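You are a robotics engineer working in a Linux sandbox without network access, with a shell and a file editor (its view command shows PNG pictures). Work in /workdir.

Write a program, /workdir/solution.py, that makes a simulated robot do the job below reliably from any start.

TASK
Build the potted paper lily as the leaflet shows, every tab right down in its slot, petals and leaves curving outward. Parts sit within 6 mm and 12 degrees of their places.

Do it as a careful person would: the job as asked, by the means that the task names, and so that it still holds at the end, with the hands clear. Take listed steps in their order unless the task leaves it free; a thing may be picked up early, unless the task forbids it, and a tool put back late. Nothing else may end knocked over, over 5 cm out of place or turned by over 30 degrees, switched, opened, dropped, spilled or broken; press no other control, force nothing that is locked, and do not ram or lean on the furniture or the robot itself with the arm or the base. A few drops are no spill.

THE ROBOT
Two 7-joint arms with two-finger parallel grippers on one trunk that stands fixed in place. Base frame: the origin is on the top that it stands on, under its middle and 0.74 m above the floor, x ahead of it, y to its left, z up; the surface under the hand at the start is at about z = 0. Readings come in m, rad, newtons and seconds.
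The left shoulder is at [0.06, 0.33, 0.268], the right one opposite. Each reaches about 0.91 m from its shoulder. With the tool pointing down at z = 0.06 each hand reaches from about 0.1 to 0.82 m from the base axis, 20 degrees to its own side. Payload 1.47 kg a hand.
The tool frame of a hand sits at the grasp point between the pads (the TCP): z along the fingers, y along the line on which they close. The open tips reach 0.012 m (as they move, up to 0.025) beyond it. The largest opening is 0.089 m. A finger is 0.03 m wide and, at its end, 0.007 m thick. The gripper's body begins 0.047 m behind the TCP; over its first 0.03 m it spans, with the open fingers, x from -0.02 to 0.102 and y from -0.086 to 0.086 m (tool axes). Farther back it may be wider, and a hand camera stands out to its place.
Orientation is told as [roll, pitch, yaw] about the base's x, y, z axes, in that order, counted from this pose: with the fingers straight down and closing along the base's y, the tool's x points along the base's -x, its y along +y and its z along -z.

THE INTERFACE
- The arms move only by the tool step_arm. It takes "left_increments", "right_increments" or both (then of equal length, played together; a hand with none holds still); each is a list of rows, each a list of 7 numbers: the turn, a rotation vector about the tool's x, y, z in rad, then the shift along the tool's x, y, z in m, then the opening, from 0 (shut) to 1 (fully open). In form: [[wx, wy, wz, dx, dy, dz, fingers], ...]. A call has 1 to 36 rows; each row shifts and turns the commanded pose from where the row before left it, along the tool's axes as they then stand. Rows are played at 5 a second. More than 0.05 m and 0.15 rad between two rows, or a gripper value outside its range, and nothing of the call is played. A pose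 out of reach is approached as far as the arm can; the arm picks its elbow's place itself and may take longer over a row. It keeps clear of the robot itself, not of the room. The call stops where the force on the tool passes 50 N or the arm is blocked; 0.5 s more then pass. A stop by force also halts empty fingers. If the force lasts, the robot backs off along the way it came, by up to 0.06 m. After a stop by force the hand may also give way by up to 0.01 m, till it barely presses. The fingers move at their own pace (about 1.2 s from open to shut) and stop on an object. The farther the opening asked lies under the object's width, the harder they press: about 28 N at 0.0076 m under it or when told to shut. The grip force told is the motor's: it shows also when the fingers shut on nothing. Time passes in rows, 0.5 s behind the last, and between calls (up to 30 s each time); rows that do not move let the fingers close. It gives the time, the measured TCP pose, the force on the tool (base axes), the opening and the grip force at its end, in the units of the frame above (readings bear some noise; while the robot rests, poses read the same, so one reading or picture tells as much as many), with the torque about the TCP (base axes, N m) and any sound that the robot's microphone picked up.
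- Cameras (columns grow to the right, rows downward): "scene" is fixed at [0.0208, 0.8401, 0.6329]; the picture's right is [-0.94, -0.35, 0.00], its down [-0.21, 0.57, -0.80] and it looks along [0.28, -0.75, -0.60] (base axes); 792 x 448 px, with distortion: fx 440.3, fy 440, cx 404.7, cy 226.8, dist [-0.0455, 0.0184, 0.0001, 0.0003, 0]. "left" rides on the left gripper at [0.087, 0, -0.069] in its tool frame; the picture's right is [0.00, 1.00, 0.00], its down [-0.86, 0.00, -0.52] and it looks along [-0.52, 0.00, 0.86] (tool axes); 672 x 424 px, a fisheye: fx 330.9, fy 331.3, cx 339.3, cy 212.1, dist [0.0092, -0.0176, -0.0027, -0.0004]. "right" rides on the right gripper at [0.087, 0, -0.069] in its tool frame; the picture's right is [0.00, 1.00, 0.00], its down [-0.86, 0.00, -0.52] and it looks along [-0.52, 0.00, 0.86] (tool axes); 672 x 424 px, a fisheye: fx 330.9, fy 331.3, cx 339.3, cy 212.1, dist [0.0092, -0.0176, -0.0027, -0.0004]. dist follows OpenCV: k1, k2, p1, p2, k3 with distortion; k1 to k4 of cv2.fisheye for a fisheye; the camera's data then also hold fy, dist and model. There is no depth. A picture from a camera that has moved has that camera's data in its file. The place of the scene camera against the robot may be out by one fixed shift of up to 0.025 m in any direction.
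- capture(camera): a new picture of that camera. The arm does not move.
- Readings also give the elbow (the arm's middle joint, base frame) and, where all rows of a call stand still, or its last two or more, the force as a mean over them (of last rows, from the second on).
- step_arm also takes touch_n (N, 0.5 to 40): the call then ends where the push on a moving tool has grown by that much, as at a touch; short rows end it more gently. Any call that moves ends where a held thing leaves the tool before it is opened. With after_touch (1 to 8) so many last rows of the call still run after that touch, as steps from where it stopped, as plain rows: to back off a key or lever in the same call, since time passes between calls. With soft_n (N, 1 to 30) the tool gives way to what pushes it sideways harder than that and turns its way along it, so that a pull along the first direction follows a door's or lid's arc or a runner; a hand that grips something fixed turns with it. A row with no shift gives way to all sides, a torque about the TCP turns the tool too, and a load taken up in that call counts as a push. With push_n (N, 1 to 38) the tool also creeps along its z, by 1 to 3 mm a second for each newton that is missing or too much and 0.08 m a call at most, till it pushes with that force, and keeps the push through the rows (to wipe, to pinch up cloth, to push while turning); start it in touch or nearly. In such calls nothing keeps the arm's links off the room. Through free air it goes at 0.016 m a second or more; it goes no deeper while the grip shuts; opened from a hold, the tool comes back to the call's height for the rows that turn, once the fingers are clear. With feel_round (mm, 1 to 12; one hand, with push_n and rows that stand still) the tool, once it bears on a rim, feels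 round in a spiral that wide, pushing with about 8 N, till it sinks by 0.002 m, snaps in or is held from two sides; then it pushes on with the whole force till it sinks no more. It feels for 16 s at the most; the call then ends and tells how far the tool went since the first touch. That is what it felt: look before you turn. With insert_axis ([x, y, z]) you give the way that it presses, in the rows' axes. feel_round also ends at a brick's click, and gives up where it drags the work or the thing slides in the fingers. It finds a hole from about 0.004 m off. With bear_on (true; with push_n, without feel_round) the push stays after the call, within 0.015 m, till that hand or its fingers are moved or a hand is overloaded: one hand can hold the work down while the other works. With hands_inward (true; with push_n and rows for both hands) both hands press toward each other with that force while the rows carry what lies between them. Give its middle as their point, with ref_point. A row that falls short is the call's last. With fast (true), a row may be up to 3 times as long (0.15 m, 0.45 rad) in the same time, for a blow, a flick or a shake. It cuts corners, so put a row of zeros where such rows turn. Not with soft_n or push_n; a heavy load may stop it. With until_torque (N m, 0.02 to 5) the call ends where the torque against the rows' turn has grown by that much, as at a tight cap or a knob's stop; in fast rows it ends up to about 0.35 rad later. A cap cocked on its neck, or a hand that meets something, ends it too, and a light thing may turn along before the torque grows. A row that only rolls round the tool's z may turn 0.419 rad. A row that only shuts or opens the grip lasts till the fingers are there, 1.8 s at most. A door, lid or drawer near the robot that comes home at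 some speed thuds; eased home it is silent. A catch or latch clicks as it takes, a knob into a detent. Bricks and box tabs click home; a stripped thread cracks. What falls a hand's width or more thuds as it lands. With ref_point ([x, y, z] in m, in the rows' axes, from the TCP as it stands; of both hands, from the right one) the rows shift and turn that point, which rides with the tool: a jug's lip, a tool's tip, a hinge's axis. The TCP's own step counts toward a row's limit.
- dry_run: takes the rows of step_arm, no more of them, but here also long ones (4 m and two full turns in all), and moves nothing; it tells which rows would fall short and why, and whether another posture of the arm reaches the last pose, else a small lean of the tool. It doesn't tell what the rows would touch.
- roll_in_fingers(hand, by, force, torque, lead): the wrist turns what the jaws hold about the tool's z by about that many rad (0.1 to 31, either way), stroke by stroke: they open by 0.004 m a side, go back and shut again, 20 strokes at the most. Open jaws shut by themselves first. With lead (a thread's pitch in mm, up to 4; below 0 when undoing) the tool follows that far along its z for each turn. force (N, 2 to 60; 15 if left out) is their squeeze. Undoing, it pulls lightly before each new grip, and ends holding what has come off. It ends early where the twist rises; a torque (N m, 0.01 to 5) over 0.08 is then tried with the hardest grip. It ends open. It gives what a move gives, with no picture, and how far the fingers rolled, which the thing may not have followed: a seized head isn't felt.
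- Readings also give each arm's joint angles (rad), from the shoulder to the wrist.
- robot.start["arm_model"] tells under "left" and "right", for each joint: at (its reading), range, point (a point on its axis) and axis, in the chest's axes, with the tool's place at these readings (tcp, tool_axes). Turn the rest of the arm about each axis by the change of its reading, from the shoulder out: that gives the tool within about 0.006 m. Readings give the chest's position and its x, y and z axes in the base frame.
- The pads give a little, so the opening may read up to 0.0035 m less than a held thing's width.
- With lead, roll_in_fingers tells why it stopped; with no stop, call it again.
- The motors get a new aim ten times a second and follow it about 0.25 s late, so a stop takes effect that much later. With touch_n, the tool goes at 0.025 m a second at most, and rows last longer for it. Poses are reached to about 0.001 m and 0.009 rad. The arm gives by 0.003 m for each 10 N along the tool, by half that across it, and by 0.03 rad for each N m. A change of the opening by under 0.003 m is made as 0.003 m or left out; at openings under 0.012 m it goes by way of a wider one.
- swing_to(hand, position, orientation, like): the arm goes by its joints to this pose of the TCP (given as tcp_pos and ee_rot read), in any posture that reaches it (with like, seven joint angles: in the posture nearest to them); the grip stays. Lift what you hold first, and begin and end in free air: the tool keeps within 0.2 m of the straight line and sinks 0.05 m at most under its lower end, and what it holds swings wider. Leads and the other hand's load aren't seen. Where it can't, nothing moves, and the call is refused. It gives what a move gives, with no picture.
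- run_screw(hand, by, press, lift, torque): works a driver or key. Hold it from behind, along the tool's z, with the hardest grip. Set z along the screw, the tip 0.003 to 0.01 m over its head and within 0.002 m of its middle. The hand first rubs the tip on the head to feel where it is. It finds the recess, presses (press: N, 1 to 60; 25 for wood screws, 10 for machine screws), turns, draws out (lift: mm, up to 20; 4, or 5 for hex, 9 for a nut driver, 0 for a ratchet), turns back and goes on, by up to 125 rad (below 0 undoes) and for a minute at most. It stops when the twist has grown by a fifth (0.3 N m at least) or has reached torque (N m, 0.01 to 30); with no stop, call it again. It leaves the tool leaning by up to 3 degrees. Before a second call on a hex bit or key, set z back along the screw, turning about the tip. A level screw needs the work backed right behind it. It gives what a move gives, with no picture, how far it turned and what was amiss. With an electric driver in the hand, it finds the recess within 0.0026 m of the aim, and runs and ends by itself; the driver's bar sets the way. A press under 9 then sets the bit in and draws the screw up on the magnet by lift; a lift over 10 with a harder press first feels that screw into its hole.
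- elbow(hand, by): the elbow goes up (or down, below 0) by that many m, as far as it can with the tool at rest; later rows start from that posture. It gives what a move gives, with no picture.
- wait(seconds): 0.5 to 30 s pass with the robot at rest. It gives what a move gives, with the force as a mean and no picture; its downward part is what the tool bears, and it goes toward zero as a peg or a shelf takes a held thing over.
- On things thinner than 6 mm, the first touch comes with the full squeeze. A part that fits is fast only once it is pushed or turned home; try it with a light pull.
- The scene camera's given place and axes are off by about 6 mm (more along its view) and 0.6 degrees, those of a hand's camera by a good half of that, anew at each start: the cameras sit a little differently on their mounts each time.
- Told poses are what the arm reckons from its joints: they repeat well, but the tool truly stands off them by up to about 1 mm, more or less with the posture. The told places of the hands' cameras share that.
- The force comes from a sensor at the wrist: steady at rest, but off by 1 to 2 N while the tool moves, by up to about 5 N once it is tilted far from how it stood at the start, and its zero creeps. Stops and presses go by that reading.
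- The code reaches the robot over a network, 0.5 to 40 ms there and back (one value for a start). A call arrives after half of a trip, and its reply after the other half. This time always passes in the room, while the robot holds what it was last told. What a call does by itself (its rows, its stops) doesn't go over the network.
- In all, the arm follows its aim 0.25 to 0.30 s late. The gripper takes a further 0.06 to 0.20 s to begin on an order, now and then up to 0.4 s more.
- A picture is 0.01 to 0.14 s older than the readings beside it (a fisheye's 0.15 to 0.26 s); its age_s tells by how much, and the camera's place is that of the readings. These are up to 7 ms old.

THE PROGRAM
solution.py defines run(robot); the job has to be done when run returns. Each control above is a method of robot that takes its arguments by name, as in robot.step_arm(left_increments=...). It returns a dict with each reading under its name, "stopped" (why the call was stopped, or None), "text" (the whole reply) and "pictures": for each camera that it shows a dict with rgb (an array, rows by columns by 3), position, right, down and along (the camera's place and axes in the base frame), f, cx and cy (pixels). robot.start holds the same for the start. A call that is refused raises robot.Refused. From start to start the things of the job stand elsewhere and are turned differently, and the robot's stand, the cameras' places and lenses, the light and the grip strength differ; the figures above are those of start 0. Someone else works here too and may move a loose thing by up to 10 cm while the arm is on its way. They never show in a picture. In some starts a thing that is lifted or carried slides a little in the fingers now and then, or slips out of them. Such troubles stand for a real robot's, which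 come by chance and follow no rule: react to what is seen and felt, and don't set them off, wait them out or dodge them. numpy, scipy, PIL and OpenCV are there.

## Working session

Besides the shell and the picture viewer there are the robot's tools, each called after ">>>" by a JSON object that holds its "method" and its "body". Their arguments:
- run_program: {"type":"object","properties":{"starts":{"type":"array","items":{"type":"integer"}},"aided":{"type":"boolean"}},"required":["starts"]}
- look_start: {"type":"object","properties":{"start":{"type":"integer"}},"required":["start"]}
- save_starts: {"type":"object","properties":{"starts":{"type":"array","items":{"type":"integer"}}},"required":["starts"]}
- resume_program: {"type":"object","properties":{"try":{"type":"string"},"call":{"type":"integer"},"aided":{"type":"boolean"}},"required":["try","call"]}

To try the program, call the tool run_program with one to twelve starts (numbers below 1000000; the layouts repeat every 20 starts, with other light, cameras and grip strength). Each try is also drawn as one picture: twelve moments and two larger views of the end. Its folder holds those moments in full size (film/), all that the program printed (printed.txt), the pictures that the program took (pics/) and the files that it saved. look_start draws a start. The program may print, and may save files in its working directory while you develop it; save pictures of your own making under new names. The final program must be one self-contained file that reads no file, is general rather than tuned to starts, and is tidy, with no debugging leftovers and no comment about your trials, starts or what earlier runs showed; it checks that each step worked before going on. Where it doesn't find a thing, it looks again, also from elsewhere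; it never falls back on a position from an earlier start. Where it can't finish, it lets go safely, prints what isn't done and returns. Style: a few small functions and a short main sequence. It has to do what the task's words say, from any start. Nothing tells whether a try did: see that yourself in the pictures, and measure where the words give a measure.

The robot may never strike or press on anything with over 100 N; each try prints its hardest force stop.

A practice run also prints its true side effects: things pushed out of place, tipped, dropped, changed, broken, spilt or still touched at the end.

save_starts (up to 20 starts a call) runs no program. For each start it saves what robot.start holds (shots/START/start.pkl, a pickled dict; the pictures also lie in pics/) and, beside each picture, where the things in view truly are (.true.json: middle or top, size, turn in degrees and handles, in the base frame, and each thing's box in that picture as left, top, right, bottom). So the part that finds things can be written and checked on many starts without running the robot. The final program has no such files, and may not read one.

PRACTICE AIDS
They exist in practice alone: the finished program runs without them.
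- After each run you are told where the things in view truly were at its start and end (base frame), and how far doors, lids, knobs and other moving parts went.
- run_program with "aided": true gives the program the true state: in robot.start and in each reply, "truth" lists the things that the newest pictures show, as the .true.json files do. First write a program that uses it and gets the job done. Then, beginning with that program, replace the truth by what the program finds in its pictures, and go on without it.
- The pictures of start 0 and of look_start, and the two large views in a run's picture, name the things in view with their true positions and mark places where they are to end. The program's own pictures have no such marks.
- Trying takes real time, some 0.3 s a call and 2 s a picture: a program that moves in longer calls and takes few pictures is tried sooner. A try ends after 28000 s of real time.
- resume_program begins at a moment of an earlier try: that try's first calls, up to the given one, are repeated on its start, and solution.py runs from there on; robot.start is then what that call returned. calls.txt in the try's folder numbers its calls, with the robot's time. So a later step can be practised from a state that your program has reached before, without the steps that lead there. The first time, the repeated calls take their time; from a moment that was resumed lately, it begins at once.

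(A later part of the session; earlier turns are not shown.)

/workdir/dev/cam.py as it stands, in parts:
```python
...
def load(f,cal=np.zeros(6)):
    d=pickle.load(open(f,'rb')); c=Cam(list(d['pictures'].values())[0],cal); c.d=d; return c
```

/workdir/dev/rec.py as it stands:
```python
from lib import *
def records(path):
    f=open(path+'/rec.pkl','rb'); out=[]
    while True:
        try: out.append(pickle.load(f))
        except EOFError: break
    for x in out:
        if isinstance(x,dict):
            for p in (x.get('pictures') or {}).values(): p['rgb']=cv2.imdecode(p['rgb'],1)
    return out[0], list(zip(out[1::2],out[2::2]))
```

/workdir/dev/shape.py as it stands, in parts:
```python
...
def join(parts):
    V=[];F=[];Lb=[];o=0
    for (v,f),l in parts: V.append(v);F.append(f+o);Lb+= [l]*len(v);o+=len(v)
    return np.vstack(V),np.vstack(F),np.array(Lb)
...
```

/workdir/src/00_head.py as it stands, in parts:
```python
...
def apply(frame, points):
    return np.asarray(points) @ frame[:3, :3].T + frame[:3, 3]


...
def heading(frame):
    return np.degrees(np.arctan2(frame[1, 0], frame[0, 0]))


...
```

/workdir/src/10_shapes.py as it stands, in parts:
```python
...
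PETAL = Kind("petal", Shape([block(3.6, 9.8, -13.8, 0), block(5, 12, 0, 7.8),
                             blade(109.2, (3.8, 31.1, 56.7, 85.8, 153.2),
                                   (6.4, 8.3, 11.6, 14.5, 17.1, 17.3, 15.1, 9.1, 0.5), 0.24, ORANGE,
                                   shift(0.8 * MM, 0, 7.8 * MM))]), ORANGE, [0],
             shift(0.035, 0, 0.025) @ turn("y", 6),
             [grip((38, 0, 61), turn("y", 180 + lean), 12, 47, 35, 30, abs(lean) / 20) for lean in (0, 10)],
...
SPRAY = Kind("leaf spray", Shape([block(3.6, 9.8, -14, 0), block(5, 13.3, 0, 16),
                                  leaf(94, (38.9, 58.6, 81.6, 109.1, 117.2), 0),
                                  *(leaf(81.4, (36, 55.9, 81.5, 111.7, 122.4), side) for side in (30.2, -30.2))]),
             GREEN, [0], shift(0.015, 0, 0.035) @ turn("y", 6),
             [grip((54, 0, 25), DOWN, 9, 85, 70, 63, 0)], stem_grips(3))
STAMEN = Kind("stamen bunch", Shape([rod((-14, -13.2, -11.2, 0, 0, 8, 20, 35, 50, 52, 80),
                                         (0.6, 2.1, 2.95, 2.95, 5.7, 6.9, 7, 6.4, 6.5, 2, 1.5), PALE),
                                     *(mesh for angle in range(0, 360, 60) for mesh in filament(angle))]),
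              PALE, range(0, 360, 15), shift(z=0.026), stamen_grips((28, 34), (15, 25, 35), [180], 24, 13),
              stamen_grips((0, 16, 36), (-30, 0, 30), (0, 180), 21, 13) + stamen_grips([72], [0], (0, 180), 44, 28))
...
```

>>> {"method": "run_program", "body": {"starts": [1,2,4,5,6,7,8,9,10,11], "aided": true}}

```text
start 1: the program ran to its end; ended at 46 s after 39 calls; force stops 0; side effects: none; picture: runs/010_start1/film.png
truly, at the start (base frame, m): leaf spray middle [0.41, -0.316, 0.035], turned -90.0 degrees; stamen bunch middle [0.506, -0.054, 0.017], turned 173.0 degrees; lily petal middle [0.3, 0.035, 0.048], turned 0.0 degrees; lily petal middle [0.3, 0.105, 0.048], turned 0.0 degrees; lily petal middle [0.3, 0.175, 0.048], turned 0.0 degrees; lily petal middle [0.3, -0.285, 0.048], turned 0.0 degrees; lily petal middle [0.3, -0.355, 0.048], turned 0.0 degrees; lily petal middle [0.174, -0.443, 0.008], turned -43.0 degrees; lily pot middle [0.315, -0.125, 0.065], turned -90.0 degrees; lily project board middle [0.36, -0.125, 0.012], turned -90.0 degrees; lily leaflet middle [0.64, -0.144, 0.133], turned -90.0 degrees
truly, at the end (base frame, m): leaf spray middle [0.41, -0.316, 0.035], turned -90.0 degrees; stamen bunch middle [0.506, -0.054, 0.017], turned 173.0 degrees; lily petal middle [0.3, 0.035, 0.048], turned 0.0 degrees; lily petal middle [0.3, 0.105, 0.048], turned 0.0 degrees; lily petal middle [0.3, 0.175, 0.048], turned 0.0 degrees; lily petal middle [0.3, -0.285, 0.048], turned 0.0 degrees; lily petal middle [0.3, -0.355, 0.048], turned 0.0 degrees; lily petal middle [0.174, -0.443, 0.008], turned -43.0 degrees; lily pot middle [0.315, -0.125, 0.065], turned -90.0 degrees; lily project board middle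 [0.36, -0.125, 0.012], turned -90.0 degrees; lily leaflet middle [0.64, -0.144, 0.133], turned -90.0 degrees
8 parts
real 69

start 2: the program ran to its end; ended at 44 s after 40 calls; force stops 0; side effects: none; picture: runs/010_start2/film.png
truly, at the start (base frame, m): leaf spray middle [0.36, -0.266, 0.035], turned -90.0 degrees; stamen bunch middle [0.321, 0.12, 0.019], turned 95.0 degrees; lily petal middle [0.25, 0.085, 0.048], turned 0.0 degrees; lily petal middle [0.01, 0.169, 0.008], turned -37.0 degrees; lily petal middle [0.235, 0.321, 0.01], turned 83.0 degrees; lily petal middle [0.25, -0.235, 0.048], turned 0.0 degrees; lily petal middle [0.25, -0.305, 0.048], turned 0.0 degrees; lily petal middle [0.25, -0.375, 0.048], turned 0.0 degrees; lily pot middle [0.265, -0.075, 0.065], turned -90.0 degrees; lily leaflet middle [0.594, -0.045, 0.133], turned -91.0 degrees; lily project board middle [0.31, -0.075, 0.012], turned -90.0 degrees
truly, at the end (base frame, m): leaf spray middle [0.36, -0.266, 0.035], turned -90.0 degrees; stamen bunch middle [0.321, 0.12, 0.019], turned 95.0 degrees; lily petal middle [0.25, 0.085, 0.048], turned 0.0 degrees; lily petal middle [0.01, 0.169, 0.008], turned -37.0 degrees; lily petal middle [0.235, 0.321, 0.01], turned 83.0 degrees; lily petal middle [0.25, -0.235, 0.048], turned 0.0 degrees; lily petal middle [0.25, -0.305, 0.048], turned 0.0 degrees; lily petal middle [0.25, -0.375, 0.048], turned 0.0 degrees; lily pot middle [0.265, -0.075, 0.065], turned -90.0 degrees; lily project board middle [0.31, -0.075, 0.012], turned -90.0 degrees; lily leaflet middle [0.594, -0.045, 0.133], turned -91.0 degrees
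8 parts
real 68

start 4: the program ran to its end; ended at 45 s after 40 calls; force stops 0; side effects: none; picture: runs/010_start4/film.png
truly, at the start (base frame, m): leaf spray middle [0.36, -0.266, 0.035], turned -90.0 degrees; stamen bunch middle [0.367, 0.039, 0.019], turned 26.0 degrees; lily petal middle [0.25, 0.085, 0.048], turned 0.0 degrees; lily petal middle [0.25, 0.155, 0.048], turned 0.0 degrees; lily petal middle [0.091, 0.198, 0.008], turned -6.0 degrees; lily petal middle [0.145, -0.227, 0.017], turned -2.0 degrees; lily petal middle [0.25, -0.305, 0.048], turned 0.0 degrees; lily petal middle [0.255, -0.452, 0.018], turned 80.0 degrees; lily pot middle [0.265, -0.075, 0.065], turned -90.0 degrees; lily project board middle [0.31, -0.075, 0.012], turned -90.0 degrees; lily leaflet middle [0.581, -0.064, 0.133], turned -89.0 degrees
truly, at the end (base frame, m): leaf spray middle [0.36, -0.266, 0.035], turned -90.0 degrees; stamen bunch middle [0.367, 0.039, 0.019], turned 26.0 degrees; lily petal middle [0.25, 0.085, 0.048], turned 0.0 degrees; lily petal middle [0.25, 0.155, 0.048], turned 0.0 degrees; lily petal middle [0.091, 0.198, 0.008], turned -6.0 degrees; lily petal middle [0.145, -0.227, 0.017], turned -2.0 degrees; lily petal middle [0.25, -0.305, 0.048], turned 0.0 degrees; lily petal middle [0.255, -0.452, 0.018], turned 80.0 degrees; lily pot middle [0.265, -0.075, 0.065], turned -90.0 degrees; lily project board middle [0.31, -0.075, 0.012], turned -90.0 degrees; lily leaflet middle [0.581, -0.064, 0.133], turned -89.0 degrees
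8 parts
real 77

start 5: the program ran to its end; ended at 47 s after 39 calls; force stops 0; side effects: none; picture: runs/010_start5/film.png
truly, at the start (base frame, m): leaf spray middle [0.41, -0.166, 0.035], turned -90.0 degrees; stamen bunch middle [0.376, 0.159, 0.019], turned -4.0 degrees; lily petal middle [0.3, 0.185, 0.048], turned 0.0 degrees; lily petal middle [0.3, 0.255, 0.048], turned 0.0 degrees; lily petal middle [0.3, 0.325, 0.048], turned 0.0 degrees; lily petal middle [0.174, -0.136, 0.012], turned 12.0 degrees; lily petal middle [0.3, -0.205, 0.048], turned 0.0 degrees; lily petal middle [0.3, -0.275, 0.048], turned 0.0 degrees; lily pot middle [0.315, 0.025, 0.065], turned -90.0 degrees; lily project board middle [0.36, 0.025, 0.012], turned -90.0 degrees; lily leaflet middle [0.639, 0.015, 0.133], turned -93.0 degrees
truly, at the end (base frame, m): leaf spray middle [0.41, -0.166, 0.035], turned -90.0 degrees; stamen bunch middle [0.376, 0.159, 0.019], turned -4.0 degrees; lily petal middle [0.3, 0.185, 0.048], turned 0.0 degrees; lily petal middle [0.3, 0.255, 0.048], turned 0.0 degrees; lily petal middle [0.3, 0.325, 0.048], turned 0.0 degrees; lily petal middle [0.174, -0.136, 0.012], turned 12.0 degrees; lily petal middle [0.3, -0.205, 0.048], turned 0.0 degrees; lily petal middle [0.3, -0.275, 0.048], turned 0.0 degrees; lily pot middle [0.315, 0.025, 0.065], turned -90.0 degrees; lily project board middle [0.36, 0.025, 0.012], turned -90.0 degrees; lily leaflet middle [0.639, 0.015, 0.133], turned -93.0 degrees
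8 parts
real 64

start 6: the program ran to its end; ended at 45 s after 38 calls; force stops 0; side effects: none; picture: runs/010_start6/film.png
truly, at the start (base frame, m): leaf spray middle [0.41, -0.116, 0.035], turned -90.0 degrees; stamen bunch middle [0.482, 0.126, 0.019], turned -127.0 degrees; lily petal middle [0.159, 0.126, 0.008], turned -21.0 degrees; lily petal middle [0.3, 0.305, 0.048], turned 0.0 degrees; lily petal middle [0.239, 0.451, 0.008], turned -103.0 degrees; lily petal middle [0.176, -0.066, 0.019], turned 37.0 degrees; lily petal middle [0.3, -0.155, 0.048], turned 0.0 degrees; lily petal middle [0.19, -0.209, 0.014], turned -93.0 degrees; lily pot middle [0.315, 0.075, 0.065], turned -90.0 degrees; lily project board middle [0.36, 0.075, 0.012], turned -90.0 degrees; lily leaflet middle [0.638, 0.009, 0.133], turned -89.0 degrees
truly, at the end (base frame, m): leaf spray middle [0.41, -0.116, 0.035], turned -90.0 degrees; stamen bunch middle [0.482, 0.126, 0.019], turned -127.0 degrees; lily petal middle [0.159, 0.126, 0.008], turned -21.0 degrees; lily petal middle [0.3, 0.305, 0.048], turned 0.0 degrees; lily petal middle [0.239, 0.451, 0.008], turned -103.0 degrees; lily petal middle [0.176, -0.066, 0.019], turned 37.0 degrees; lily petal middle [0.3, -0.155, 0.048], turned 0.0 degrees; lily petal middle [0.19, -0.209, 0.014], turned -93.0 degrees; lily pot middle [0.315, 0.075, 0.065], turned -90.0 degrees; lily project board middle [0.36, 0.075, 0.012], turned -90.0 degrees; lily leaflet middle [0.638, 0.009, 0.133], turned -89.0 degrees
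8 parts
real 71

start 7: the program ran to its end; ended at 48 s after 40 calls; force stops 0; side effects: none; picture: runs/010_start7/film.png
truly, at the start (base frame, m): leaf spray middle [0.41, -0.216, 0.035], turned -90.0 degrees; stamen bunch middle [0.493, 0.069, 0.016], turned 10.0 degrees; lily petal middle [0.134, 0.152, 0.008], turned -79.0 degrees; lily petal middle [0.3, 0.205, 0.048], turned 0.0 degrees; lily petal middle [0.3, 0.275, 0.048], turned 0.0 degrees; lily petal middle [0.3, -0.185, 0.048], turned 0.0 degrees; lily petal middle [0.3, -0.255, 0.048], turned 0.0 degrees; lily petal middle [0.186, -0.358, 0.013], turned 4.0 degrees; lily pot middle [0.315, -0.025, 0.065], turned -90.0 degrees; lily project board middle [0.36, -0.025, 0.012], turned -90.0 degrees; lily leaflet middle [0.635, -0.025, 0.133], turned -90.0 degrees
truly, at the end (base frame, m): leaf spray middle [0.41, -0.216, 0.035], turned -90.0 degrees; stamen bunch middle [0.493, 0.069, 0.016], turned 10.0 degrees; lily petal middle [0.134, 0.152, 0.008], turned -79.0 degrees; lily petal middle [0.3, 0.205, 0.048], turned 0.0 degrees; lily petal middle [0.3, 0.275, 0.048], turned 0.0 degrees; lily petal middle [0.3, -0.185, 0.048], turned 0.0 degrees; lily petal middle [0.3, -0.255, 0.048], turned 0.0 degrees; lily petal middle [0.186, -0.358, 0.013], turned 4.0 degrees; lily pot middle [0.315, -0.025, 0.065], turned -90.0 degrees; lily project board middle [0.36, -0.025, 0.012], turned -90.0 degrees; lily leaflet middle [0.635, -0.025, 0.133], turned -90.0 degrees
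8 parts
real 84

start 8: the program ran to its end; ended at 47 s after 42 calls; force stops 0; side effects: none; picture: runs/010_start8/film.png
truly, at the start (base frame, m): leaf spray middle [0.41, -0.166, 0.035], turned -90.0 degrees; stamen bunch middle [0.374, 0.129, 0.019], turned 39.0 degrees; lily petal middle [0.3, 0.185, 0.048], turned 0.0 degrees; lily petal middle [0.3, 0.255, 0.048], turned 0.0 degrees; lily petal middle [0.3, 0.325, 0.048], turned 0.0 degrees; lily petal middle [0.3, -0.135, 0.048], turned 0.0 degrees; lily petal middle [0.3, -0.205, 0.048], turned 0.0 degrees; lily petal middle [0.239, -0.381, 0.032], turned 28.0 degrees; lily leaflet middle [0.64, -0.01, 0.133], turned -88.0 degrees; lily pot middle [0.315, 0.025, 0.065], turned -90.0 degrees; lily project board middle [0.36, 0.025, 0.012], turned -90.0 degrees
truly, at the end (base frame, m): leaf spray middle [0.41, -0.166, 0.035], turned -90.0 degrees; stamen bunch middle [0.374, 0.129, 0.019], turned 39.0 degrees; lily petal middle [0.3, 0.185, 0.048], turned 0.0 degrees; lily petal middle [0.3, 0.255, 0.048], turned 0.0 degrees; lily petal middle [0.3, 0.325, 0.048], turned 0.0 degrees; lily petal middle [0.3, -0.135, 0.048], turned 0.0 degrees; lily petal middle [0.3, -0.205, 0.048], turned 0.0 degrees; lily petal middle [0.239, -0.381, 0.032], turned 28.0 degrees; lily pot middle [0.315, 0.025, 0.065], turned -90.0 degrees; lily project board middle [0.36, 0.025, 0.012], turned -90.0 degrees; lily leaflet middle [0.64, -0.01, 0.133], turned -88.0 degrees
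8 parts
real 73

start 9: the program ran to its end; ended at 46 s after 39 calls; force stops 0; side effects: none; picture: runs/010_start9/film.png
truly, at the start (base frame, m): leaf spray middle [0.36, -0.116, 0.035], turned -90.0 degrees; stamen bunch middle [0.326, 0.295, 0.019], turned -170.0 degrees; lily petal middle [0.25, 0.235, 0.048], turned 0.0 degrees; lily petal middle [0.25, 0.305, 0.048], turned 0.0 degrees; lily petal middle [0.25, 0.375, 0.048], turned 0.0 degrees; lily petal middle [0.25, -0.085, 0.048], turned 0.0 degrees; lily petal middle [0.25, -0.155, 0.048], turned 0.0 degrees; lily petal middle [0.298, -0.327, 0.006], turned -116.0 degrees; lily pot middle [0.265, 0.075, 0.065], turned -90.0 degrees; lily project board middle [0.31, 0.075, 0.012], turned -90.0 degrees; lily leaflet middle [0.59, 0.123, 0.133], turned -89.0 degrees
truly, at the end (base frame, m): leaf spray middle [0.36, -0.116, 0.035], turned -90.0 degrees; stamen bunch middle [0.326, 0.295, 0.019], turned -170.0 degrees; lily petal middle [0.25, 0.235, 0.048], turned 0.0 degrees; lily petal middle [0.25, 0.305, 0.048], turned 0.0 degrees; lily petal middle [0.25, 0.375, 0.048], turned 0.0 degrees; lily petal middle [0.25, -0.085, 0.048], turned 0.0 degrees; lily petal middle [0.25, -0.155, 0.048], turned 0.0 degrees; lily petal middle [0.298, -0.327, 0.006], turned -116.0 degrees; lily pot middle [0.265, 0.075, 0.065], turned -90.0 degrees; lily project board middle [0.31, 0.075, 0.012], turned -90.0 degrees; lily leaflet middle [0.59, 0.123, 0.133], turned -89.0 degrees
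8 parts
real 65

start 10: the program ran to its end; ended at 50 s after 40 calls; force stops 0; side effects: none; picture: runs/010_start10/film.png
truly, at the start (base frame, m): leaf spray middle [0.41, -0.166, 0.035], turned -90.0 degrees; stamen bunch middle [0.494, -0.088, 0.019], turned -109.0 degrees; lily petal middle [0.3, 0.185, 0.048], turned 0.0 degrees; lily petal middle [0.3, 0.255, 0.048], turned 0.0 degrees; lily petal middle [0.239, 0.423, 0.014], turned -70.0 degrees; lily petal middle [0.3, -0.135, 0.048], turned 0.0 degrees; lily petal middle [0.3, -0.205, 0.048], turned 0.0 degrees; lily petal middle [0.3, -0.275, 0.048], turned 0.0 degrees; lily pot middle [0.315, 0.025, 0.065], turned -90.0 degrees; lily project board middle [0.36, 0.025, 0.012], turned -90.0 degrees; lily leaflet middle [0.644, 0.011, 0.133], turned -89.0 degrees
truly, at the end (base frame, m): leaf spray middle [0.41, -0.166, 0.035], turned -90.0 degrees; stamen bunch middle [0.494, -0.088, 0.019], turned -109.0 degrees; lily petal middle [0.3, 0.185, 0.048], turned 0.0 degrees; lily petal middle [0.3, 0.255, 0.048], turned 0.0 degrees; lily petal middle [0.239, 0.423, 0.014], turned -70.0 degrees; lily petal middle [0.3, -0.137, 0.048], turned 0.0 degrees; lily petal middle [0.3, -0.205, 0.048], turned 0.0 degrees; lily petal middle [0.3, -0.275, 0.048], turned 0.0 degrees; lily pot middle [0.315, 0.025, 0.065], turned -90.0 degrees; lily project board middle [0.36, 0.025, 0.012], turned -90.0 degrees; lily leaflet middle [0.644, 0.011, 0.133], turned -89.0 degrees
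8 parts
real 83

start 11: the program ran to its end; ended at 51 s after 42 calls; force stops 0; side effects: none; picture: runs/010_start11/film.png
truly, at the start (base frame, m): leaf spray middle [0.41, -0.166, 0.035], turned -90.0 degrees; stamen bunch middle [0.488, -0.06, 0.019], turned -89.0 degrees; lily petal middle [0.19, 0.065, 0.015], turned 0.0 degrees; lily petal middle [0.3, 0.255, 0.048], turned 0.0 degrees; lily petal middle [0.219, 0.433, 0.032], turned -115.0 degrees; lily petal middle [0.203, -0.061, 0.019], turned -7.0 degrees; lily petal middle [0.3, -0.205, 0.048], turned 0.0 degrees; lily petal middle [0.212, -0.304, 0.008], turned -32.0 degrees; lily pot middle [0.315, 0.025, 0.065], turned -90.0 degrees; lily project board middle [0.36, 0.025, 0.012], turned -90.0 degrees; lily leaflet middle [0.644, -0.016, 0.133], turned -92.0 degrees
truly, at the end (base frame, m): leaf spray middle [0.41, -0.166, 0.035], turned -90.0 degrees; stamen bunch middle [0.488, -0.06, 0.019], turned -89.0 degrees; lily petal middle [0.19, 0.065, 0.015], turned 0.0 degrees; lily petal middle [0.3, 0.255, 0.048], turned 0.0 degrees; lily petal middle [0.219, 0.433, 0.032], turned -115.0 degrees; lily petal middle [0.203, -0.061, 0.019], turned -7.0 degrees; lily petal middle [0.3, -0.205, 0.048], turned 0.0 degrees; lily petal middle [0.212, -0.304, 0.008], turned -32.0 degrees; lily pot middle [0.315, 0.025, 0.065], turned -90.0 degrees; lily project board middle [0.36, 0.025, 0.012], turned -90.0 degrees; lily leaflet middle [0.644, -0.016, 0.133], turned -92.0 degrees
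8 parts
real 85
```

>>> {"method": "run_program", "body": {"starts": [0,3,12,13,14,15,16,17,18,19], "aided": true}}

```text
start 0: the program ran to its end; ended at 46 s after 39 calls; force stops 0; side effects: none; picture: runs/011_start0/film.png
truly, at the start (base frame, m): leaf spray middle [0.41, -0.116, 0.035], turned -90.0 degrees; stamen bunch middle [0.475, 0.177, 0.019], turned 124.0 degrees; lily petal middle [0.178, 0.166, 0.01], turned -7.0 degrees; lily petal middle [0.3, 0.305, 0.048], turned 0.0 degrees; lily petal middle [0.254, 0.471, 0.008], turned -115.0 degrees; lily petal middle [0.198, -0.087, 0.016], turned -7.0 degrees; lily petal middle [0.3, -0.155, 0.048], turned 0.0 degrees; lily petal middle [0.146, -0.2, 0.008], turned -5.0 degrees; lily leaflet middle [0.635, 0.075, 0.133], turned -90.0 degrees; lily pot middle [0.315, 0.075, 0.065], turned -90.0 degrees; lily project board middle [0.36, 0.075, 0.012], turned -90.0 degrees
truly, at the end (base frame, m): leaf spray middle [0.41, -0.116, 0.035], turned -90.0 degrees; stamen bunch middle [0.475, 0.177, 0.019], turned 124.0 degrees; lily petal middle [0.178, 0.166, 0.01], turned -7.0 degrees; lily petal middle [0.3, 0.305, 0.048], turned 0.0 degrees; lily petal middle [0.254, 0.471, 0.008], turned -115.0 degrees; lily petal middle [0.198, -0.087, 0.016], turned -7.0 degrees; lily petal middle [0.3, -0.155, 0.048], turned 0.0 degrees; lily pot middle [0.315, 0.075, 0.065], turned -90.0 degrees; lily project board middle [0.36, 0.075, 0.012], turned -90.0 degrees; lily leaflet middle [0.635, 0.075, 0.133], turned -90.0 degrees
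8 parts
real 92

start 3: the program ran to its end; ended at 50 s after 41 calls; force stops 0; side effects: none; picture: runs/011_start3/film.png
truly, at the start (base frame, m): leaf spray middle [0.41, -0.016, 0.035], turned -90.0 degrees; stamen bunch middle [0.458, 0.181, 0.019], turned 101.0 degrees; lily petal middle [0.196, 0.257, 0.011], turned 86.0 degrees; lily petal middle [0.3, 0.405, 0.048], turned 0.0 degrees; lily petal middle [0.22, 0.56, 0.007], turned -70.0 degrees; lily petal middle [0.151, 0.007, 0.008], turned -41.0 degrees; lily petal middle [0.3, -0.055, 0.048], turned 0.0 degrees; lily petal middle [0.111, -0.169, 0.008], turned -12.0 degrees; lily pot middle [0.315, 0.175, 0.065], turned -90.0 degrees; lily project board middle [0.36, 0.175, 0.012], turned -90.0 degrees; lily leaflet middle [0.636, 0.162, 0.133], turned -87.0 degrees
truly, at the end (base frame, m): leaf spray middle [0.41, -0.016, 0.035], turned -90.0 degrees; stamen bunch middle [0.458, 0.181, 0.019], turned 101.0 degrees; lily petal middle [0.196, 0.257, 0.011], turned 86.0 degrees; lily petal middle [0.3, 0.405, 0.048], turned 0.0 degrees; lily petal middle [0.22, 0.56, 0.007], turned -70.0 degrees; lily petal middle [0.151, 0.007, 0.008], turned -41.0 degrees; lily petal middle [0.3, -0.055, 0.048], turned 0.0 degrees; lily petal middle [0.111, -0.169, 0.008], turned -12.0 degrees; lily pot middle [0.315, 0.175, 0.065], turned -90.0 degrees; lily project board middle [0.36, 0.175, 0.012], turned -90.0 degrees; lily leaflet middle [0.636, 0.162, 0.133], turned -87.0 degrees
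7 parts
real 112

start 12: the program ran to its end; ended at 48 s after 41 calls; force stops 0; side effects: none; picture: runs/011_start12/film.png
truly, at the start (base frame, m): leaf spray middle [0.41, -0.016, 0.035], turned -90.0 degrees; stamen bunch middle [0.371, 0.312, 0.019], turned -36.0 degrees; lily petal middle [0.192, 0.239, 0.014], turned -71.0 degrees; lily petal middle [0.3, 0.405, 0.048], turned 0.0 degrees; lily petal middle [0.109, 0.456, 0.008], turned -78.0 degrees; lily petal middle [0.3, 0.015, 0.048], turned 0.0 degrees; lily petal middle [0.148, -0.017, 0.008], turned -52.0 degrees; lily petal middle [0.3, -0.125, 0.048], turned 0.0 degrees; lily leaflet middle [0.634, 0.192, 0.133], turned -88.0 degrees; lily pot middle [0.315, 0.175, 0.065], turned -90.0 degrees; lily project board middle [0.36, 0.175, 0.012], turned -90.0 degrees
truly, at the end (base frame, m): leaf spray middle [0.41, -0.016, 0.035], turned -90.0 degrees; stamen bunch middle [0.371, 0.312, 0.019], turned -36.0 degrees; lily petal middle [0.192, 0.239, 0.014], turned -71.0 degrees; lily petal middle [0.3, 0.405, 0.048], turned 0.0 degrees; lily petal middle [0.109, 0.456, 0.008], turned -78.0 degrees; lily petal middle [0.3, 0.015, 0.048], turned 0.0 degrees; lily petal middle [0.148, -0.017, 0.008], turned -52.0 degrees; lily petal middle [0.3, -0.125, 0.048], turned 0.0 degrees; lily pot middle [0.315, 0.175, 0.065], turned -90.0 degrees; lily project board middle [0.36, 0.175, 0.012], turned -90.0 degrees; lily leaflet middle [0.634, 0.192, 0.133], turned -88.0 degrees
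8 parts
real 85

start 13: the program ran to its end; ended at 47 s after 40 calls; force stops 0; side effects: none; picture: runs/011_start13/film.png
truly, at the start (base frame, m): leaf spray middle [0.41, -0.116, 0.035], turned -90.0 degrees; stamen bunch middle [0.477, 0.059, 0.018], turned -58.0 degrees; lily petal middle [0.198, 0.186, 0.01], turned 157.0 degrees; lily petal middle [0.3, 0.305, 0.048], turned 0.0 degrees; lily petal middle [0.226, 0.479, 0.032], turned -153.0 degrees; lily petal middle [0.3, -0.085, 0.048], turned 0.0 degrees; lily petal middle [0.176, -0.071, 0.008], turned -24.0 degrees; lily petal middle [0.189, -0.269, 0.015], turned 29.0 degrees; lily leaflet middle [0.635, 0.075, 0.133], turned -90.0 degrees; lily pot middle [0.315, 0.075, 0.065], turned -90.0 degrees; lily project board middle [0.36, 0.075, 0.012], turned -90.0 degrees
truly, at the end (base frame, m): leaf spray middle [0.41, -0.116, 0.035], turned -90.0 degrees; stamen bunch middle [0.477, 0.059, 0.018], turned -58.0 degrees; lily petal middle [0.198, 0.186, 0.01], turned 157.0 degrees; lily petal middle [0.3, 0.305, 0.048], turned 0.0 degrees; lily petal middle [0.226, 0.479, 0.032], turned -153.0 degrees; lily petal middle [0.3, -0.085, 0.048], turned 0.0 degrees; lily petal middle [0.176, -0.071, 0.008], turned -24.0 degrees; lily petal middle [0.189, -0.269, 0.015], turned 29.0 degrees; lily pot middle [0.315, 0.075, 0.065], turned -90.0 degrees; lily project board middle [0.36, 0.075, 0.012], turned -90.0 degrees; lily leaflet middle [0.635, 0.075, 0.133], turned -90.0 degrees
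8 parts
real 87

start 14: the program ran to its end; ended at 49 s after 41 calls; force stops 0; side effects: none; picture: runs/011_start14/film.png
truly, at the start (base frame, m): leaf spray middle [0.41, -0.216, 0.035], turned -90.0 degrees; stamen bunch middle [0.418, 0.002, 0.019], turned -179.0 degrees; lily petal middle [0.3, 0.135, 0.048], turned 0.0 degrees; lily petal middle [0.06, 0.164, 0.008], turned -35.0 degrees; lily petal middle [0.449, 0.38, 0.014], turned 166.0 degrees; lily petal middle [0.168, -0.123, 0.008], turned -20.0 degrees; lily petal middle [0.3, -0.255, 0.048], turned 0.0 degrees; lily petal middle [0.3, -0.325, 0.048], turned 0.0 degrees; lily pot middle [0.315, -0.025, 0.065], turned -90.0 degrees; lily project board middle [0.36, -0.025, 0.012], turned -90.0 degrees; lily leaflet middle [0.637, -0.007, 0.133], turned -93.0 degrees
truly, at the end (base frame, m): leaf spray middle [0.41, -0.216, 0.035], turned -90.0 degrees; stamen bunch middle [0.418, 0.002, 0.019], turned -179.0 degrees; lily petal middle [0.3, 0.135, 0.048], turned 0.0 degrees; lily petal middle [0.06, 0.164, 0.008], turned -35.0 degrees; lily petal middle [0.449, 0.38, 0.014], turned 166.0 degrees; lily petal middle [0.168, -0.123, 0.008], turned -20.0 degrees; lily petal middle [0.3, -0.255, 0.048], turned 0.0 degrees; lily petal middle [0.3, -0.325, 0.048], turned 0.0 degrees; lily pot middle [0.315, -0.025, 0.065], turned -90.0 degrees; lily project board middle [0.36, -0.025, 0.012], turned -90.0 degrees; lily leaflet middle [0.637, -0.007, 0.133], turned -93.0 degrees
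8 parts
real 103

start 15: the program ran to its end; ended at 45 s after 40 calls; force stops 0; side effects: none; picture: runs/011_start15/film.png
truly, at the start (base frame, m): leaf spray middle [0.36, -0.266, 0.035], turned -90.0 degrees; stamen bunch middle [0.402, 0.058, 0.019], turned 2.0 degrees; lily petal middle [0.25, 0.085, 0.048], turned 0.0 degrees; lily petal middle [0.25, 0.155, 0.048], turned 0.0 degrees; lily petal middle [0.25, 0.225, 0.048], turned 0.0 degrees; lily petal middle [0.25, -0.235, 0.048], turned 0.0 degrees; lily petal middle [0.14, -0.163, 0.014], turned -99.0 degrees; lily petal middle [0.075, -0.46, 0.008], turned -18.0 degrees; lily leaflet middle [0.576, -0.065, 0.133], turned -89.0 degrees; lily pot middle [0.265, -0.075, 0.065], turned -90.0 degrees; lily project board middle [0.31, -0.075, 0.012], turned -90.0 degrees
truly, at the end (base frame, m): leaf spray middle [0.36, -0.266, 0.035], turned -90.0 degrees; stamen bunch middle [0.402, 0.058, 0.019], turned 2.0 degrees; lily petal middle [0.25, 0.085, 0.048], turned 0.0 degrees; lily petal middle [0.25, 0.155, 0.048], turned 0.0 degrees; lily petal middle [0.25, 0.225, 0.048], turned 0.0 degrees; lily petal middle [0.25, -0.235, 0.048], turned 0.0 degrees; lily petal middle [0.14, -0.163, 0.014], turned -99.0 degrees; lily pot middle [0.265, -0.075, 0.065], turned -90.0 degrees; lily project board middle [0.31, -0.075, 0.012], turned -90.0 degrees; lily leaflet middle [0.576, -0.065, 0.133], turned -89.0 degrees
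8 parts
real 97

start 16: the program ran to its end; ended at 47 s after 40 calls; force stops 0; side effects: none; picture: runs/011_start16/film.png
truly, at the start (base frame, m): leaf spray middle [0.41, -0.216, 0.035], turned -90.0 degrees; stamen bunch middle [0.414, -0.141, 0.019], turned -112.0 degrees; lily petal middle [0.3, 0.135, 0.048], turned 0.0 degrees; lily petal middle [0.3, 0.205, 0.048], turned 0.0 degrees; lily petal middle [0.3, 0.275, 0.048], turned 0.0 degrees; lily petal middle [0.3, -0.185, 0.048], turned 0.0 degrees; lily petal middle [0.109, -0.157, 0.008], turned -46.0 degrees; lily petal middle [0.249, -0.423, 0.014], turned -21.0 degrees; lily pot middle [0.315, -0.025, 0.065], turned -90.0 degrees; lily leaflet middle [0.631, -0.008, 0.133], turned -91.0 degrees; lily project board middle [0.36, -0.025, 0.012], turned -90.0 degrees
truly, at the end (base frame, m): leaf spray middle [0.41, -0.216, 0.035], turned -90.0 degrees; stamen bunch middle [0.414, -0.141, 0.019], turned -112.0 degrees; lily petal middle [0.3, 0.135, 0.048], turned 0.0 degrees; lily petal middle [0.3, 0.205, 0.048], turned 0.0 degrees; lily petal middle [0.3, 0.275, 0.048], turned 0.0 degrees; lily petal middle [0.3, -0.185, 0.048], turned 0.0 degrees; lily petal middle [0.109, -0.157, 0.008], turned -46.0 degrees; lily pot middle [0.315, -0.025, 0.065], turned -90.0 degrees; lily project board middle [0.36, -0.025, 0.012], turned -90.0 degrees; lily leaflet middle [0.631, -0.008, 0.133], turned -91.0 degrees
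8 parts
real 98

start 17: the program ran to its end; ended at 46 s after 40 calls; force stops 0; side effects: none; picture: runs/011_start17/film.png
truly, at the start (base frame, m): leaf spray middle [0.36, -0.266, 0.035], turned -90.0 degrees; stamen bunch middle [0.433, -0.011, 0.018], turned 82.0 degrees; lily petal middle [0.25, 0.085, 0.048], turned 0.0 degrees; lily petal middle [0.25, 0.155, 0.048], turned 0.0 degrees; lily petal middle [0.278, 0.314, 0.008], turned -143.0 degrees; lily petal middle [0.25, -0.235, 0.048], turned 0.0 degrees; lily petal middle [0.25, -0.305, 0.048], turned 0.0 degrees; lily petal middle [0.25, -0.375, 0.048], turned 0.0 degrees; lily leaflet middle [0.592, -0.034, 0.133], turned -92.0 degrees; lily pot middle [0.265, -0.075, 0.065], turned -90.0 degrees; lily project board middle [0.31, -0.075, 0.012], turned -90.0 degrees
truly, at the end (base frame, m): leaf spray middle [0.36, -0.266, 0.035], turned -90.0 degrees; stamen bunch middle [0.433, -0.011, 0.018], turned 82.0 degrees; lily petal middle [0.25, 0.085, 0.048], turned 0.0 degrees; lily petal middle [0.25, 0.155, 0.048], turned 0.0 degrees; lily petal middle [0.278, 0.314, 0.008], turned -143.0 degrees; lily petal middle [0.25, -0.235, 0.048], turned 0.0 degrees; lily petal middle [0.25, -0.305, 0.048], turned 0.0 degrees; lily petal middle [0.25, -0.375, 0.048], turned 0.0 degrees; lily pot middle [0.265, -0.075, 0.065], turned -90.0 degrees; lily project board middle [0.31, -0.075, 0.012], turned -90.0 degrees; lily leaflet middle [0.592, -0.034, 0.133], turned -92.0 degrees
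8 parts
real 73

start 18: the program ran to its end; ended at 48 s after 39 calls; force stops 0; side effects: none; picture: runs/011_start18/film.png
truly, at the start (base frame, m): leaf spray middle [0.41, -0.416, 0.035], turned -90.0 degrees; stamen bunch middle [0.427, -0.153, 0.019], turned 112.0 degrees; lily petal middle [0.157, -0.082, 0.008], turned -101.0 degrees; lily petal middle [0.3, 0.005, 0.048], turned 0.0 degrees; lily petal middle [0.216, 0.212, 0.008], turned -80.0 degrees; lily petal middle [0.3, -0.385, 0.048], turned 0.0 degrees; lily petal middle [0.3, -0.455, 0.048], turned 0.0 degrees; lily petal middle [0.148, -0.489, 0.008], turned -28.0 degrees; lily pot middle [0.315, -0.225, 0.065], turned -90.0 degrees; lily project board middle [0.36, -0.225, 0.012], turned -90.0 degrees; lily leaflet middle [0.636, -0.315, 0.133], turned -92.0 degrees
truly, at the end (base frame, m): leaf spray middle [0.41, -0.416, 0.035], turned -90.0 degrees; stamen bunch middle [0.427, -0.153, 0.019], turned 112.0 degrees; lily petal middle [0.157, -0.082, 0.008], turned -101.0 degrees; lily petal middle [0.3, 0.005, 0.048], turned 0.0 degrees; lily petal middle [0.216, 0.212, 0.008], turned -80.0 degrees; lily petal middle [0.3, -0.385, 0.048], turned 0.0 degrees; lily petal middle [0.3, -0.455, 0.048], turned 0.0 degrees; lily petal middle [0.148, -0.489, 0.008], turned -28.0 degrees; lily pot middle [0.315, -0.225, 0.065], turned -90.0 degrees; lily project board middle [0.36, -0.225, 0.012], turned -90.0 degrees; lily leaflet middle [0.636, -0.315, 0.133], turned -92.0 degrees
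8 parts
real 81

start 19: the program ran to its end; ended at 45 s after 39 calls; force stops 0; side effects: none; picture: runs/011_start19/film.png
truly, at the start (base frame, m): leaf spray middle [0.41, -0.316, 0.035], turned -90.0 degrees; stamen bunch middle [0.409, -0.22, 0.025], turned -115.0 degrees; lily petal middle [0.156, -0.087, 0.008], turned -31.0 degrees; lily petal middle [0.3, 0.105, 0.048], turned 0.0 degrees; lily petal middle [0.238, 0.291, 0.01], turned -61.0 degrees; lily petal middle [0.3, -0.285, 0.048], turned 0.0 degrees; lily petal middle [0.3, -0.355, 0.048], turned 0.0 degrees; lily petal middle [0.3, -0.425, 0.048], turned 0.0 degrees; lily leaflet middle [0.63, -0.128, 0.133], turned -91.0 degrees; lily pot middle [0.315, -0.125, 0.065], turned -90.0 degrees; lily project board middle [0.36, -0.125, 0.012], turned -90.0 degrees
truly, at the end (base frame, m): leaf spray middle [0.41, -0.316, 0.035], turned -90.0 degrees; stamen bunch middle [0.409, -0.22, 0.025], turned -115.0 degrees; lily petal middle [0.156, -0.087, 0.008], turned -31.0 degrees; lily petal middle [0.3, 0.105, 0.048], turned 0.0 degrees; lily petal middle [0.238, 0.291, 0.01], turned -61.0 degrees; lily petal middle [0.3, -0.285, 0.048], turned 0.0 degrees; lily petal middle [0.3, -0.355, 0.048], turned 0.0 degrees; lily petal middle [0.3, -0.425, 0.048], turned 0.0 degrees; lily pot middle [0.315, -0.125, 0.065], turned -90.0 degrees; lily project board middle [0.36, -0.125, 0.012], turned -90.0 degrees; lily leaflet middle [0.63, -0.128, 0.133], turned -91.0 degrees
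8 parts
real 101
```

```bash
cd /workdir
cd dev && cat > t3.py <<'E'
from rec import *
K={k.name:k for k in (PETAL,SPRAY,STAMEN)}
def centre(kind):
    v=kind.shape.vertices; return (v.min(0)+v.max(0))/2
for k in range(20):
    d=glob.glob(f'../runs/01[01]_start{k}')[0]; pot,board,parts,rests,mounts=pickle.load(open(d+'/room.pkl','rb'))
    s=pickle.load(open(d+'/rec.pkl','rb')); T=s['truth']; out=[]
    P=[t for t in T if t['name']=='lily pot'][0]['centre']
    for n,f in parts:
        c=apply(f,centre(K[n])); t=min([t for t in T if n in t['name']],key=lambda t:np.linalg.norm(t['centre']-c))
        e=(c-t['centre'])*1000; out.append('%s %d,%d,%d/%d'%(n[:2],*e.round(),round(np.degrees(np.arccos(f[2,2]))-t['tilt'])))
    print(k,((pot[:2,3]-P[:2])*1000).round(1),round(heading(pot)+90,1),((board[:2,3]-P[:2])*1000).round(0),round(heading(board),1),' | '.join(out))
E
python3 t3.py
```

```text
0 [ 0.5 -0.4] -0.2 [ 0. -1.] -0.2 st 4,-3,-1/-1 | le 0,-1,1/1 | pe 1,0,0/1 | pe 0,0,1/0 | pe 1,0,1/0 | pe 1,1,-2/1 | pe 0,0,0/1 | pe 0,1,-2/-1
1 [0.3 0.3] 0.1 [0. 0.] 0.0 st 3,-2,0/0 | le 1,0,-1/0 | pe 0,1,0/0 | pe 0,0,0/0 | pe 0,-1,0/0 | pe 0,0,0/0 | pe 0,0,0/0 | pe 0,0,0/0
2 [-0.1  0.1] 0.1 [-0. -0.] 0.2 st 1,-2,-1/1 | le 0,0,0/0 | pe 0,1,1/1 | pe 0,0,1/1 | pe -2,-2,2/0 | pe -1,-1,1/0 | pe 0,0,1/1 | pe 1,-6,3/4
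3 [-0.9  0.3] 0.1 [-1.  0.] 0.1 le -2,-1,-1/0 | pe -2,0,0/2 | pe -2,0,0/1 | pe -2,-1,-1/0 | pe -2,0,0/0 | pe -2,0,1/0 | pe -1,1,0/-1
4 [-0.5  0.2] -0.1 [-0. -0.] -0.1 st -3,-1,0/1 | le -1,-1,0/1 | pe -1,0,1/1 | pe -1,0,1/1 | pe -1,0,1/1 | pe -1,0,1/1 | pe -1,1,1/0 | pe -1,1,-1/0
5 [0.1 0.3] -0.3 [0. 1.] -0.3 st -2,0,-1/0 | le 0,-2,-3/0 | pe -1,-1,-1/1 | pe 1,0,0/0 | pe -1,-1,-1/2 | pe 1,0,0/1 | pe 1,0,0/-1 | pe -1,2,0/0
6 [ 0.5 -0.2] -0.1 [ 1. -1.] -0.0 st 4,3,-2/0 | le 0,0,1/1 | pe 0,0,1/1 | pe 1,-1,0/0 | pe 0,1,1/-1 | pe 1,1,-2/0 | pe 1,0,-1/1 | pe 0,1,-1/-1
7 [-0.4 -0.3] 0.1 [-0. -0.] 0.1 st -4,0,0/1 | le 0,-2,-1/0 | pe 0,1,2/1 | pe -1,0,0/1 | pe 0,-1,1/1 | pe -1,-1,2/2 | pe -1,0,0/1 | pe 0,0,0/-1
8 [-0.2  0.2] -0.2 [-1. -0.] -0.2 st -3,-1,-1/0 | le 0,-2,-1/0 | pe -1,0,0/1 | pe 0,0,0/0 | pe 0,1,0/0 | pe -1,-1,0/1 | pe -1,1,0/1 | pe -1,0,0/0
9 [-0.5  0.2] -0.1 [-1.  1.] -0.1 st 3,1,1/-2 | le -1,-1,-1/0 | pe -1,1,-1/-1 | pe -1,-1,0/1 | pe 0,1,1/0 | pe -1,0,0/0 | pe 0,2,1/0 | pe -1,0,2/0
10 [0.3 0. ] -0.1 [-0. -1.] -0.1 st 1,3,0/-1 | le 0,-1,0/1 | pe 18,-1,6/29 | pe 0,0,1/0 | pe 0,0,0/1 | pe 0,-1,0/0 | pe -1,0,1/1 | pe 1,1,-2/-3
11 [-0. -0.] 0.0 [-0. -2.] 0.1 st 1,3,-2/0 | le 0,-2,-1/0 | pe 0,-1,-1/1 | pe -1,-1,0/1 | pe 0,0,-1/-1 | pe -1,0,1/-1 | pe -2,0,1/0 | pe -2,0,-1/-1
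12 [-0.3 -0.3] 0.0 [-0. -1.] 0.0 st -3,3,-3/0 | le 0,-2,-1/0 | pe -1,-1,0/1 | pe -1,-2,0/0 | pe -1,2,-2/1 | pe 0,0,0/0 | pe 0,0,0/-1 | pe 1,2,0/1
13 [-0.6 -0.5] -0.0 [-1. -1.] 0.0 st 0,0,-3/1 | le 0,-3,-2/0 | pe -2,-3,-2/1 | pe -2,0,0/1 | pe -3,-2,0/1 | pe -1,1,-1/0 | pe -1,0,-2/0 | pe -2,-1,0/0
14 [0.5 0.2] 0.1 [0. 0.] -0.1 st 5,1,-1/-1 | le 1,0,0/0 | pe 1,0,1/0 | pe 0,0,0/1 | pe 0,0,1/0 | pe 0,-1,0/1 | pe 0,1,-1/-3 | pe -1,0,0/0
15 [-0.3  0.1] -0.0 [-1.  1.] 0.1 st -4,0,1/2 | le 0,-2,-2/-1 | pe -1,0,0/1 | pe -1,-1,0/0 | pe -1,-1,0/0 | pe 0,1,0/0 | pe -2,1,1/-1 | pe 0,1,2/1
16 [ 0.6 -0.2] -0.1 [0. 0.] -0.1 st 4,0,0/0 | le 1,-2,-1/0 | pe 0,0,0/0 | pe 1,0,0/0 | pe 1,1,0/0 | pe -1,0,-1/0 | pe 0,-1,0/1 | pe 1,2,0/0
17 [-0.1 -0.2] -0.1 [0. 0.] -0.1 st -2,-2,0/1 | le 0,-2,-1/0 | pe -1,-1,0/0 | pe -1,-1,0/1 | pe 0,-1,0/0 | pe 0,0,-1/0 | pe -1,-1,1/1 | pe 1,1,-1/-1
18 [0.4 0.3] 0.1 [-0.  2.] 0.1 st 1,-2,0/1 | le 0,-1,0/0 | pe 0,1,1/0 | pe 0,0,0/1 | pe -1,0,0/1 | pe -1,1,-1/0 | pe 0,0,-1/-2 | pe 0,0,0/-2
19 [ 0.3 -0.4] -0.0 [ 0. -1.] -0.0 st -2,-2,2/-2 | le 1,-1,0/0 | pe 0,1,0/0 | pe 0,-1,0/1 | pe 1,-1,0/0 | pe 0,-1,0/1 | pe 0,2,-2/-1 | pe 0,1,0/-1
```

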